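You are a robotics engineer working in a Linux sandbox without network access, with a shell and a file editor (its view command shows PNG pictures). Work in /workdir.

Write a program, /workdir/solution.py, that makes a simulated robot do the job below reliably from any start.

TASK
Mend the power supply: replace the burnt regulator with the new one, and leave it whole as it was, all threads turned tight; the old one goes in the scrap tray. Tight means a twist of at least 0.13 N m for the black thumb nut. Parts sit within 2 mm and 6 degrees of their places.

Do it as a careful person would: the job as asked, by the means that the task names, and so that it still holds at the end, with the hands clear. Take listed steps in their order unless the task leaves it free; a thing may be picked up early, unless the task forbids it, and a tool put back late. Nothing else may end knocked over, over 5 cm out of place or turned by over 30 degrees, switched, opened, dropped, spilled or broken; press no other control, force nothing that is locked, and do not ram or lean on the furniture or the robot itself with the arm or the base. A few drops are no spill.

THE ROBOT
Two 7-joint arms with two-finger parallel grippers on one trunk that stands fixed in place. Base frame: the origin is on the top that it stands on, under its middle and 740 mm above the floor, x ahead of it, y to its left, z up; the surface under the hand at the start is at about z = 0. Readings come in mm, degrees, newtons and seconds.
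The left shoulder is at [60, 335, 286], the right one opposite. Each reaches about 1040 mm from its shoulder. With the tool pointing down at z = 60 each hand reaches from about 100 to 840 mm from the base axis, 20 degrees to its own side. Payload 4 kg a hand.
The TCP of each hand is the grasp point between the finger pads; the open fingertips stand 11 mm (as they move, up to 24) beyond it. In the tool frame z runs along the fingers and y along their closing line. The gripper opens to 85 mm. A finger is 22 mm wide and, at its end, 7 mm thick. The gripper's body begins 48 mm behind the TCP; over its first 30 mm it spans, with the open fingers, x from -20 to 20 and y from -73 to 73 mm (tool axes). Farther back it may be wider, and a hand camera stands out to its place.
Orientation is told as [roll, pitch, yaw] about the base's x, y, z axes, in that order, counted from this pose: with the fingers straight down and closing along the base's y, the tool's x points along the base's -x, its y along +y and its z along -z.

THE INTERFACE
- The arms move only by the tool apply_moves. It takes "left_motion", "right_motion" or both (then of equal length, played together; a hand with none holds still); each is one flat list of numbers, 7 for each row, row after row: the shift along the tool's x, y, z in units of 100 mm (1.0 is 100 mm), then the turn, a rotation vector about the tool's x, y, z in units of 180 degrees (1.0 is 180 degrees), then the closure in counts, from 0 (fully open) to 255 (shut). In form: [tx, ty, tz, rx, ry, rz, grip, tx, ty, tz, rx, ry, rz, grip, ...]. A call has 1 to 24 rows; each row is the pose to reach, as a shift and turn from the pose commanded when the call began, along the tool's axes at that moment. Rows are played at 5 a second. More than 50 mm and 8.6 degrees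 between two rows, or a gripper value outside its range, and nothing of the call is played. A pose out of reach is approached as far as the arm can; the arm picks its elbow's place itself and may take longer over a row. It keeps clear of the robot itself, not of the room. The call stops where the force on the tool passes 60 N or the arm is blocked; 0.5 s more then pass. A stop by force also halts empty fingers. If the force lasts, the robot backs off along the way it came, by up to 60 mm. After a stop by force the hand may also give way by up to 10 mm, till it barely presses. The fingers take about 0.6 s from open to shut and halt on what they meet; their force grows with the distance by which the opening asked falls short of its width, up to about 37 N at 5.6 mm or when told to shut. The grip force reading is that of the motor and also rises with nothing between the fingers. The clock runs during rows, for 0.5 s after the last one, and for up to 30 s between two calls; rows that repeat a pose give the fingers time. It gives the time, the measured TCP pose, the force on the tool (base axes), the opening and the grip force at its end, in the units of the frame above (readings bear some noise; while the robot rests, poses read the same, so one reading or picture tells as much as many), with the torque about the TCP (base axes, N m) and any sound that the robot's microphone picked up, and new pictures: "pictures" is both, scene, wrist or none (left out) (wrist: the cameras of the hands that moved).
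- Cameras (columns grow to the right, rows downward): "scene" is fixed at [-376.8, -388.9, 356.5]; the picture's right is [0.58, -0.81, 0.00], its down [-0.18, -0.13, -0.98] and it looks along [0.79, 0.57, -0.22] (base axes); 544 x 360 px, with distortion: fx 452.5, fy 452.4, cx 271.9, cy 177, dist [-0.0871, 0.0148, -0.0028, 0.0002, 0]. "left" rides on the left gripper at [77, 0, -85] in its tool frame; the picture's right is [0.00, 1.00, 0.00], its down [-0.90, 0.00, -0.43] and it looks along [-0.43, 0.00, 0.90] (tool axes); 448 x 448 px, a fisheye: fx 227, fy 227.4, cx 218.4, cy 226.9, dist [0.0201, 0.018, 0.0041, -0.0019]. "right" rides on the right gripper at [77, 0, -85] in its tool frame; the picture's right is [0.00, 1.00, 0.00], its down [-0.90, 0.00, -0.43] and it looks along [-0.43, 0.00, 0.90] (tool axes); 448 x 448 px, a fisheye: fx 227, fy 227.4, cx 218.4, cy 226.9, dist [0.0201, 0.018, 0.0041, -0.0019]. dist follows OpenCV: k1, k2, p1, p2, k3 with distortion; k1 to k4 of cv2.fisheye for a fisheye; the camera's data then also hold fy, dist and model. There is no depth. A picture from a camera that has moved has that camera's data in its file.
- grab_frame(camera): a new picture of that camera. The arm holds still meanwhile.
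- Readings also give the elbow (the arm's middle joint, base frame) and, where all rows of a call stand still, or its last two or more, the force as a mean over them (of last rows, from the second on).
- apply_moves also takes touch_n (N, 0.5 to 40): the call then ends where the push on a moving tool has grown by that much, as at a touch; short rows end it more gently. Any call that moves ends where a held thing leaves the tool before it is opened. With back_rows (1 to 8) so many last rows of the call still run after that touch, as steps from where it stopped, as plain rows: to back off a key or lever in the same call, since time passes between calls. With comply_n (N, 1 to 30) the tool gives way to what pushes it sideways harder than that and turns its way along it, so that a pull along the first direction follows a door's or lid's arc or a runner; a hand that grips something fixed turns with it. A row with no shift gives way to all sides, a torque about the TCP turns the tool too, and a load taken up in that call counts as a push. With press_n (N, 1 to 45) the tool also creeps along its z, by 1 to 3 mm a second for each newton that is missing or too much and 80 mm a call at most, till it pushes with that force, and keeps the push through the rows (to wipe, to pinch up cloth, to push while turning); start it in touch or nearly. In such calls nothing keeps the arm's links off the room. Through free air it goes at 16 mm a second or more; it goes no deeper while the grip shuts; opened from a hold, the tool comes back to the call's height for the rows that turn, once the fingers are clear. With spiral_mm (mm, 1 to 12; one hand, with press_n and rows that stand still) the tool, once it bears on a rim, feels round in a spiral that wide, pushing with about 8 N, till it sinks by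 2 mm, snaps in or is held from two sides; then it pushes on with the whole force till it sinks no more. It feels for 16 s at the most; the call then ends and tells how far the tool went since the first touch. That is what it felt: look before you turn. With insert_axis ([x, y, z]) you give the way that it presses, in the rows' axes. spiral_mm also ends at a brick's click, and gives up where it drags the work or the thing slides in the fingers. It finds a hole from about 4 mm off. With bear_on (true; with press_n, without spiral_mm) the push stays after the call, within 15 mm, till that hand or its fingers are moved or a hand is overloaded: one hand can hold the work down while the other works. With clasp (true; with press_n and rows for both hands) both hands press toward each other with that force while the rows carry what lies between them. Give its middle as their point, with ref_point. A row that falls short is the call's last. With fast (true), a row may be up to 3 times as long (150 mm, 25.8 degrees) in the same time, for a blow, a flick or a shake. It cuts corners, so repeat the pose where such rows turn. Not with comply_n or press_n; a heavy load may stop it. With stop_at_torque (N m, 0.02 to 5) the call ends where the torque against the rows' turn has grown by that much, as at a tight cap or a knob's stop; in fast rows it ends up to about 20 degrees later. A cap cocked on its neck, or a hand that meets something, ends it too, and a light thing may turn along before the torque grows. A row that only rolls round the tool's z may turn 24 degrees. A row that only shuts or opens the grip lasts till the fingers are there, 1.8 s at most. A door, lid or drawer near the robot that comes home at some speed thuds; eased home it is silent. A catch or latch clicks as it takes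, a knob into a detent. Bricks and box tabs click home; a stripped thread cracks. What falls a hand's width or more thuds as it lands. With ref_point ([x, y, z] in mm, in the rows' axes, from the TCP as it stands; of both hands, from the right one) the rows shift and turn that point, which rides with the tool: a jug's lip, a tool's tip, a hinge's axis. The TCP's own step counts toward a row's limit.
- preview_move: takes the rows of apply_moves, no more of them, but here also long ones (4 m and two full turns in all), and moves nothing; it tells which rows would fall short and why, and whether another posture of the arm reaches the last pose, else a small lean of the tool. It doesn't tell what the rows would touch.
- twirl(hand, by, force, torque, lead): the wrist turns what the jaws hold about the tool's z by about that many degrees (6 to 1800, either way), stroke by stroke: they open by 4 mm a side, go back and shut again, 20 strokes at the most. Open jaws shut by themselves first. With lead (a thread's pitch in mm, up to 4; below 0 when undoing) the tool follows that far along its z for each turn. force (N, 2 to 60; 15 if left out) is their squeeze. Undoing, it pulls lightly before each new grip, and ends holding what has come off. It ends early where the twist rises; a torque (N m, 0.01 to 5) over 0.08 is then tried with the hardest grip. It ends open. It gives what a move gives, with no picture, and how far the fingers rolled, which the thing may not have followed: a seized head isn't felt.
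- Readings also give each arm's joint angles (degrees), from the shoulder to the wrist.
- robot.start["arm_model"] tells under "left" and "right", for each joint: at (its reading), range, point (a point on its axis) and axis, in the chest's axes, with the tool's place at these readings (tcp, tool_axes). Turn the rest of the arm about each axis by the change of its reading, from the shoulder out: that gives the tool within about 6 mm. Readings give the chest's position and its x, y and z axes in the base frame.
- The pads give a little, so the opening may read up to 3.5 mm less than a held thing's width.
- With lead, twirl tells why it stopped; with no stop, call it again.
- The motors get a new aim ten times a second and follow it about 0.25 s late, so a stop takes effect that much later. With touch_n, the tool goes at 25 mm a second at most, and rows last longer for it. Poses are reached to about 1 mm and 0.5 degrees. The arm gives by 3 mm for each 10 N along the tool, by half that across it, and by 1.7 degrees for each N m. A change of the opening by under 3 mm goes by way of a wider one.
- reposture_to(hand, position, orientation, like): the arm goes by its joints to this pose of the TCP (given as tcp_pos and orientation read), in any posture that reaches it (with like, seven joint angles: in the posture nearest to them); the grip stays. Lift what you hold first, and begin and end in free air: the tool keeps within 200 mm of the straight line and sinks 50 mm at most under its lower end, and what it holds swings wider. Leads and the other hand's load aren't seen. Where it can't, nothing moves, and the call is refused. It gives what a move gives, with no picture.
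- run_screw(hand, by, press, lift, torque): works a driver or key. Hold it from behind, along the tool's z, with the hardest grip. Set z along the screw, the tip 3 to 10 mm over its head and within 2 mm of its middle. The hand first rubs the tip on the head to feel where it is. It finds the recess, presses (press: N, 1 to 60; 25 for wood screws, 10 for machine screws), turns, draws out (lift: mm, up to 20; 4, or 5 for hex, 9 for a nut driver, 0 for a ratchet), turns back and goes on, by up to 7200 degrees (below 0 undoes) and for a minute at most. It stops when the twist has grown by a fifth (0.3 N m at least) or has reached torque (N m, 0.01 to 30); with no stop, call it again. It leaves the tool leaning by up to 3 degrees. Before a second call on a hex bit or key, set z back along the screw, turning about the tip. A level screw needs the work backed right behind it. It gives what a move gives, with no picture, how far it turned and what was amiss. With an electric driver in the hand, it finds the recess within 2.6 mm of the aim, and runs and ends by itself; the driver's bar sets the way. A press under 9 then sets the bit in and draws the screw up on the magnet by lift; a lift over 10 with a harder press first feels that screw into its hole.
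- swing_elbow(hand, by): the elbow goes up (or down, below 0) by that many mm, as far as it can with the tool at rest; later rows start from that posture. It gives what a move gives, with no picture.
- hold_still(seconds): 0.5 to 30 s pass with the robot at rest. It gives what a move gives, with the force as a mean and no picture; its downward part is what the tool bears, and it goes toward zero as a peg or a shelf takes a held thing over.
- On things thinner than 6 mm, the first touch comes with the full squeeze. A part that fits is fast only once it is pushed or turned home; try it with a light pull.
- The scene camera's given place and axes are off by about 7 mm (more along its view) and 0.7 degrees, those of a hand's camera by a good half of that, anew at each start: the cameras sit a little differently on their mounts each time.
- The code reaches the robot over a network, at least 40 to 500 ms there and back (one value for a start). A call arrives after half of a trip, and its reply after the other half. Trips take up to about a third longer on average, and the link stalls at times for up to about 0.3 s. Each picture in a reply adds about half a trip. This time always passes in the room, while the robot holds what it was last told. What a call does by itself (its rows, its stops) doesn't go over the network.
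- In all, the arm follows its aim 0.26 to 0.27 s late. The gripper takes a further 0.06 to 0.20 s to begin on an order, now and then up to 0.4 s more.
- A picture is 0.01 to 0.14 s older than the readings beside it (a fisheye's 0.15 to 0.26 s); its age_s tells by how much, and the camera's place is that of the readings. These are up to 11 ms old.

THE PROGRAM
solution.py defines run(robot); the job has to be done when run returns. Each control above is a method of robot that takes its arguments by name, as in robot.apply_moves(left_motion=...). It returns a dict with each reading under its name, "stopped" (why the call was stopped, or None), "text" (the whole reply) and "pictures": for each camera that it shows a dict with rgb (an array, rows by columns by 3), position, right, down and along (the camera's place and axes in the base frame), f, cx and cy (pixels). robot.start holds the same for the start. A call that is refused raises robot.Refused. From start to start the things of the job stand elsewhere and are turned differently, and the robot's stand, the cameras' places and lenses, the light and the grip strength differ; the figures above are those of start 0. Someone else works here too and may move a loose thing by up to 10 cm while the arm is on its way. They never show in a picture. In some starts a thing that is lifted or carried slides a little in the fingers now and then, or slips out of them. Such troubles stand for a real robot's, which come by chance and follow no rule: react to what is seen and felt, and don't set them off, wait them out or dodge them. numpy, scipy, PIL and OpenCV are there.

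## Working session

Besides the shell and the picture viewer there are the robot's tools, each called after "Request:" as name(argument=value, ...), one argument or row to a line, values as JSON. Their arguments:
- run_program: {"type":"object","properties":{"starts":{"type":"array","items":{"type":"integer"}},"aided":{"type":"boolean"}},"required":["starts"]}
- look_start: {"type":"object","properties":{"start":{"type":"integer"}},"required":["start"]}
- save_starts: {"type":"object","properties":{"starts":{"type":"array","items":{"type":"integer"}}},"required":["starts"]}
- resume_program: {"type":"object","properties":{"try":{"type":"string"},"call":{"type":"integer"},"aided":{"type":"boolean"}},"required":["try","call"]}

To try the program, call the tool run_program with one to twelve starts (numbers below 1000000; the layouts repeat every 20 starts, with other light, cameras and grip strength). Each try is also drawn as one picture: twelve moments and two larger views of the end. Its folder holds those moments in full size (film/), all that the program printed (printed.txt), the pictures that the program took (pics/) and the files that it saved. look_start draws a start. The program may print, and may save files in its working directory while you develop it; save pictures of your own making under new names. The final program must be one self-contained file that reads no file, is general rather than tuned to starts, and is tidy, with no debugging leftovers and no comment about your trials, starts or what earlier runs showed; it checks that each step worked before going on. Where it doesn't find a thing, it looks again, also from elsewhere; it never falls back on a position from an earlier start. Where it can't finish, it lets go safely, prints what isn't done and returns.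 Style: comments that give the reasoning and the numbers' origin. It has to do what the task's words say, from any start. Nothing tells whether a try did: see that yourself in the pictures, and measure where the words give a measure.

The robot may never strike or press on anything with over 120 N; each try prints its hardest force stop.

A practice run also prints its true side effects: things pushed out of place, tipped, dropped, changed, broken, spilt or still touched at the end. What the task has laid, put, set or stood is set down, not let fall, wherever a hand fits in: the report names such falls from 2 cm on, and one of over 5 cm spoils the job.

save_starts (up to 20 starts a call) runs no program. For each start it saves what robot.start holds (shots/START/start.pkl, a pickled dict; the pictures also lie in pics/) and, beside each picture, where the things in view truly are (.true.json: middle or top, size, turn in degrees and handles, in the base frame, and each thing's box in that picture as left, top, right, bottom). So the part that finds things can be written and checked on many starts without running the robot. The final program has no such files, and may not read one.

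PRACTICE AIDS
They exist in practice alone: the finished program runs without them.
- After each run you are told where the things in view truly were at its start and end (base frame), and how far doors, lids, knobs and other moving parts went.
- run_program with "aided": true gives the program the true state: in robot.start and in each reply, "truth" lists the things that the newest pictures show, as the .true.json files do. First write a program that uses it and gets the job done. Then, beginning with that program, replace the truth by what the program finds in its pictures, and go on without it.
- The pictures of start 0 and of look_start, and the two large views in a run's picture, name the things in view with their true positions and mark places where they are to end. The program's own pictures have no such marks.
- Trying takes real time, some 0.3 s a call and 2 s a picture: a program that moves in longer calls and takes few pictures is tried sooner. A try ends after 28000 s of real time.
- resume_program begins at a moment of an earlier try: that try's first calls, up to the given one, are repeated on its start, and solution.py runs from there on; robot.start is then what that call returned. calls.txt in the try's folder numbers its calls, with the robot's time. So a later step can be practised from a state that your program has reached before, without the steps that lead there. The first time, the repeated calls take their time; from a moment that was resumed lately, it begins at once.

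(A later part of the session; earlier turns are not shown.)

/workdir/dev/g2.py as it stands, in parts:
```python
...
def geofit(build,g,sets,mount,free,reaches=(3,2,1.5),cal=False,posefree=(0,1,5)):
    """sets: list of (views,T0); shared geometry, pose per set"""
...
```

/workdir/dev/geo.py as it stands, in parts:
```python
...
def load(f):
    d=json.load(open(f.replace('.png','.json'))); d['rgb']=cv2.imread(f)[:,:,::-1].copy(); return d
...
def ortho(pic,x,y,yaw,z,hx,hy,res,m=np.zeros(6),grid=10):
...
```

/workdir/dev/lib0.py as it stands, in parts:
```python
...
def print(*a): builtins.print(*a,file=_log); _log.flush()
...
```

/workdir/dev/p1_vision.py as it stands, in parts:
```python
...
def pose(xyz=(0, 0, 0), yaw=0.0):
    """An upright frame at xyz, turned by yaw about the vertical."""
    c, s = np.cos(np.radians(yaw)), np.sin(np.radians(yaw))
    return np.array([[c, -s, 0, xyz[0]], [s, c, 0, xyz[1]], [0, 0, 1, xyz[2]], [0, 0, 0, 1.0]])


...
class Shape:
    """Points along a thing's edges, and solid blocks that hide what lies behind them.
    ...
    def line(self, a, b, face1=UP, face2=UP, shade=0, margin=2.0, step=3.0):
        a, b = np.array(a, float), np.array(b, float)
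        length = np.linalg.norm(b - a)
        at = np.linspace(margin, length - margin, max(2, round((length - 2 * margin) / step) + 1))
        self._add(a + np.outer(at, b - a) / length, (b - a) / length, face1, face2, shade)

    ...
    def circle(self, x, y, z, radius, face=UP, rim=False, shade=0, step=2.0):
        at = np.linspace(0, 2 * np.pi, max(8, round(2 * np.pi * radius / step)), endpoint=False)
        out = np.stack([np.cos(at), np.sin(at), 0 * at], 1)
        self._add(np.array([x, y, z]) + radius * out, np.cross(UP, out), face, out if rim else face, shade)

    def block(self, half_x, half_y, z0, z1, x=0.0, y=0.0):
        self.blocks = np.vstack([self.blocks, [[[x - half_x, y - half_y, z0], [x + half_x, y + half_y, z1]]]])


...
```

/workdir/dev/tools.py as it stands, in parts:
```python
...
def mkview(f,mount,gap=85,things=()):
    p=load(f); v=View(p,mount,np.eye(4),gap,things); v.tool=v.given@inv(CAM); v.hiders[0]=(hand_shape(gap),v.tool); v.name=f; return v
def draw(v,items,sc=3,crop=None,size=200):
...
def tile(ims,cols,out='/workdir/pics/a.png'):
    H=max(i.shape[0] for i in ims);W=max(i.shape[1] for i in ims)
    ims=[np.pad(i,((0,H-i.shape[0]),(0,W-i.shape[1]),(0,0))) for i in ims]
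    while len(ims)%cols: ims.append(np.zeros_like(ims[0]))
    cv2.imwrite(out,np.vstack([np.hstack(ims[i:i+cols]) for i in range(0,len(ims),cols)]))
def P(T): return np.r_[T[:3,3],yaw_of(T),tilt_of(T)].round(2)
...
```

```bash
cd /workdir/dev
cat > g4.py <<'E'
from g2 import *
m=np.array([4.4,3.1,2.45,0.57,0,0.29])
V=lambda n,gap=85:mkview(f'../runs/{n[:3]}_start0/pics/{n[4:]}_right.png',m,gap)
def case2(g):
    s=Shape(); s.block(84,54,0,44)
    for sg in (-1,1):
        s.line((sg*g['cx'],-sg*48,g['cz']),(sg*g['cx'],sg*48,g['cz']),(-sg,0,0),(-sg,0,0),margin=0,step=5)
        s.line((sg*78,sg*g['cy'],g['cz']),(-sg*78,sg*g['cy'],g['cz']),(0,-sg,0),(0,-sg,0),margin=0,step=5)
        s.line((sg*56,sg*g['py'],g['pz']),(-sg*56,sg*g['py'],g['pz']),shade=-1,margin=0,step=4)
        s.line((sg*g['rx'],-sg*33,g['rz']),(sg*g['rx'],sg*33,g['rz']),(-sg,0,0),(-sg,0,0),shade=-1); s.block(1.2,35,46,g['rz']-0.5,x=sg*61.5)
        for sy in (-1,1): s.circle(sg*g['kx'],sy*g['ky'],g['kz'],g['kr'],shade=1); s.block(4.5,4.5,48,g['kz']-1,x=sg*49,y=sy*21.7)
        s.circle(sg*g['tx'],0,g['tz'],g['tr'],shade=1,step=1.5); s.block(2,2,48,108,x=sg*52)
    s.block(25,25,48,98 if g['fan'] else 62)
    return s
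g=dict(cx=86.2,cy=56,cz=45.3,py=33.6,pz=48.8,rx=63.5,rz=59.3,kx=49.1,ky=21.7,kz=68,kr=4.9,tx=52,tz=110,tr=1.65,fan=0)
T=pose((291.1,147.1,0),-99.8)
vs=[V(n) for n in '010/239 010/244 010/246 011/237 011/243 010/208 010/213 010/215 009/164 009/169 009/174 009/180 009/185'.split()]+[V('011/220',36),V('011/226',36),V('012/272',52)]
s,Ts=geofit(case2,g,[(vs,T)],m,'cx cy cz py pz rx rz kx ky kz kr tx tz tr'.split(),reaches=(3,2,1.5))
for v in vs:
    f=fit([v],s,Ts[0]); print(v.name[8:],P(f.pose),round(f.score,2),f.count)
ims=[draw(v,[(s,Ts[0])],2,size=280) for v in vs[:3]]
from geo import ortho
for n,z in (('010/244',24),('010/215',24),('012/356',24)):
    ims.append(ortho(load(f'../runs/{n[:3]}_start0/pics/{n[4:]}_right.png'),291.1,147.1,-99.8,z,100,90,0.36,m))
ims.append(cv2.resize(cv2.imread('../runs/012_start0/pics/356_right.png')[200:340,150:290],None,fx=4,fy=4,interpolation=cv2.INTER_CUBIC)); ims[-1]=(255*(ims[-1]/255)**0.5).astype(np.uint8)
ims.append(ortho(load('../runs/011_start0/pics/252_right.png'),160.3,57,170.7,14,28,28,0.1,m,5))
ims.append(ortho(load('../runs/011_start0/pics/233_right.png'),308,-86,-100,18,28,28,0.1,m,5))
tile(ims,3)
E
python3 g4.py
```

```text
{'cx': 85.86, 'cy': 55.91, 'cz': 45.27, 'py': 33.75, 'pz': 48.71, 'rx': 62.58, 'rz': 61.13, 'kx': 49.45, 'ky': 21.95, 'kz': 67.15, 'kr': 4.97, 'tx': 51.93, 'tz': 109.98, 'tr': 1.6} mount [4.4  3.1  2.45 0.57 0.   0.29] rms 0.26
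 poses [[291.14, 146.93, 0.0, -99.83]]
010_start0/pics/239_right.png [291.01 147.46   0.   -99.85   0.  ] 0.98 241
010_start0/pics/244_right.png [290.77 147.     0.   -99.77   0.  ] 1.0 261
010_start0/pics/246_right.png [288.39 149.15   0.   -99.69   0.  ] 0.34 201
011_start0/pics/237_right.png [291.27 146.85   0.   -99.83   0.  ] 1.0 241
011_start0/pics/243_right.png [292.77 146.67   0.   -99.77   0.  ] 0.68 186
010_start0/pics/208_right.png [291.13 147.14   0.   -99.83   0.  ] 0.98 261
010_start0/pics/213_right.png [290.55 146.9    0.   -99.81   0.  ] 0.98 261
010_start0/pics/215_right.png [291.19 146.69   0.   -99.79   0.  ] 0.89 199
009_start0/pics/164_right.png [291.6  146.76   0.   -99.8    0.  ] 0.83 242
009_start0/pics/169_right.png [291.22 147.02   0.   -99.81   0.  ] 0.92 261
009_start0/pics/174_right.png [291.09 146.77   0.   -99.79   0.  ] 0.86 242
009_start0/pics/180_right.png [291.49 146.88   0.   -99.7    0.  ] 0.88 199
009_start0/pics/185_right.png [291.08 145.86   0.   -99.79   0.  ] 0.68 224
011_start0/pics/220_right.png [291.21 146.87   0.   -99.79   0.  ] 0.92 154
011_start0/pics/226_right.png [291.11 147.53   0.   -99.83   0.  ] 0.67 220
012_start0/pics/272_right.png [291.7  147.82   0.   -99.94   0.  ] 1.0 234
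```

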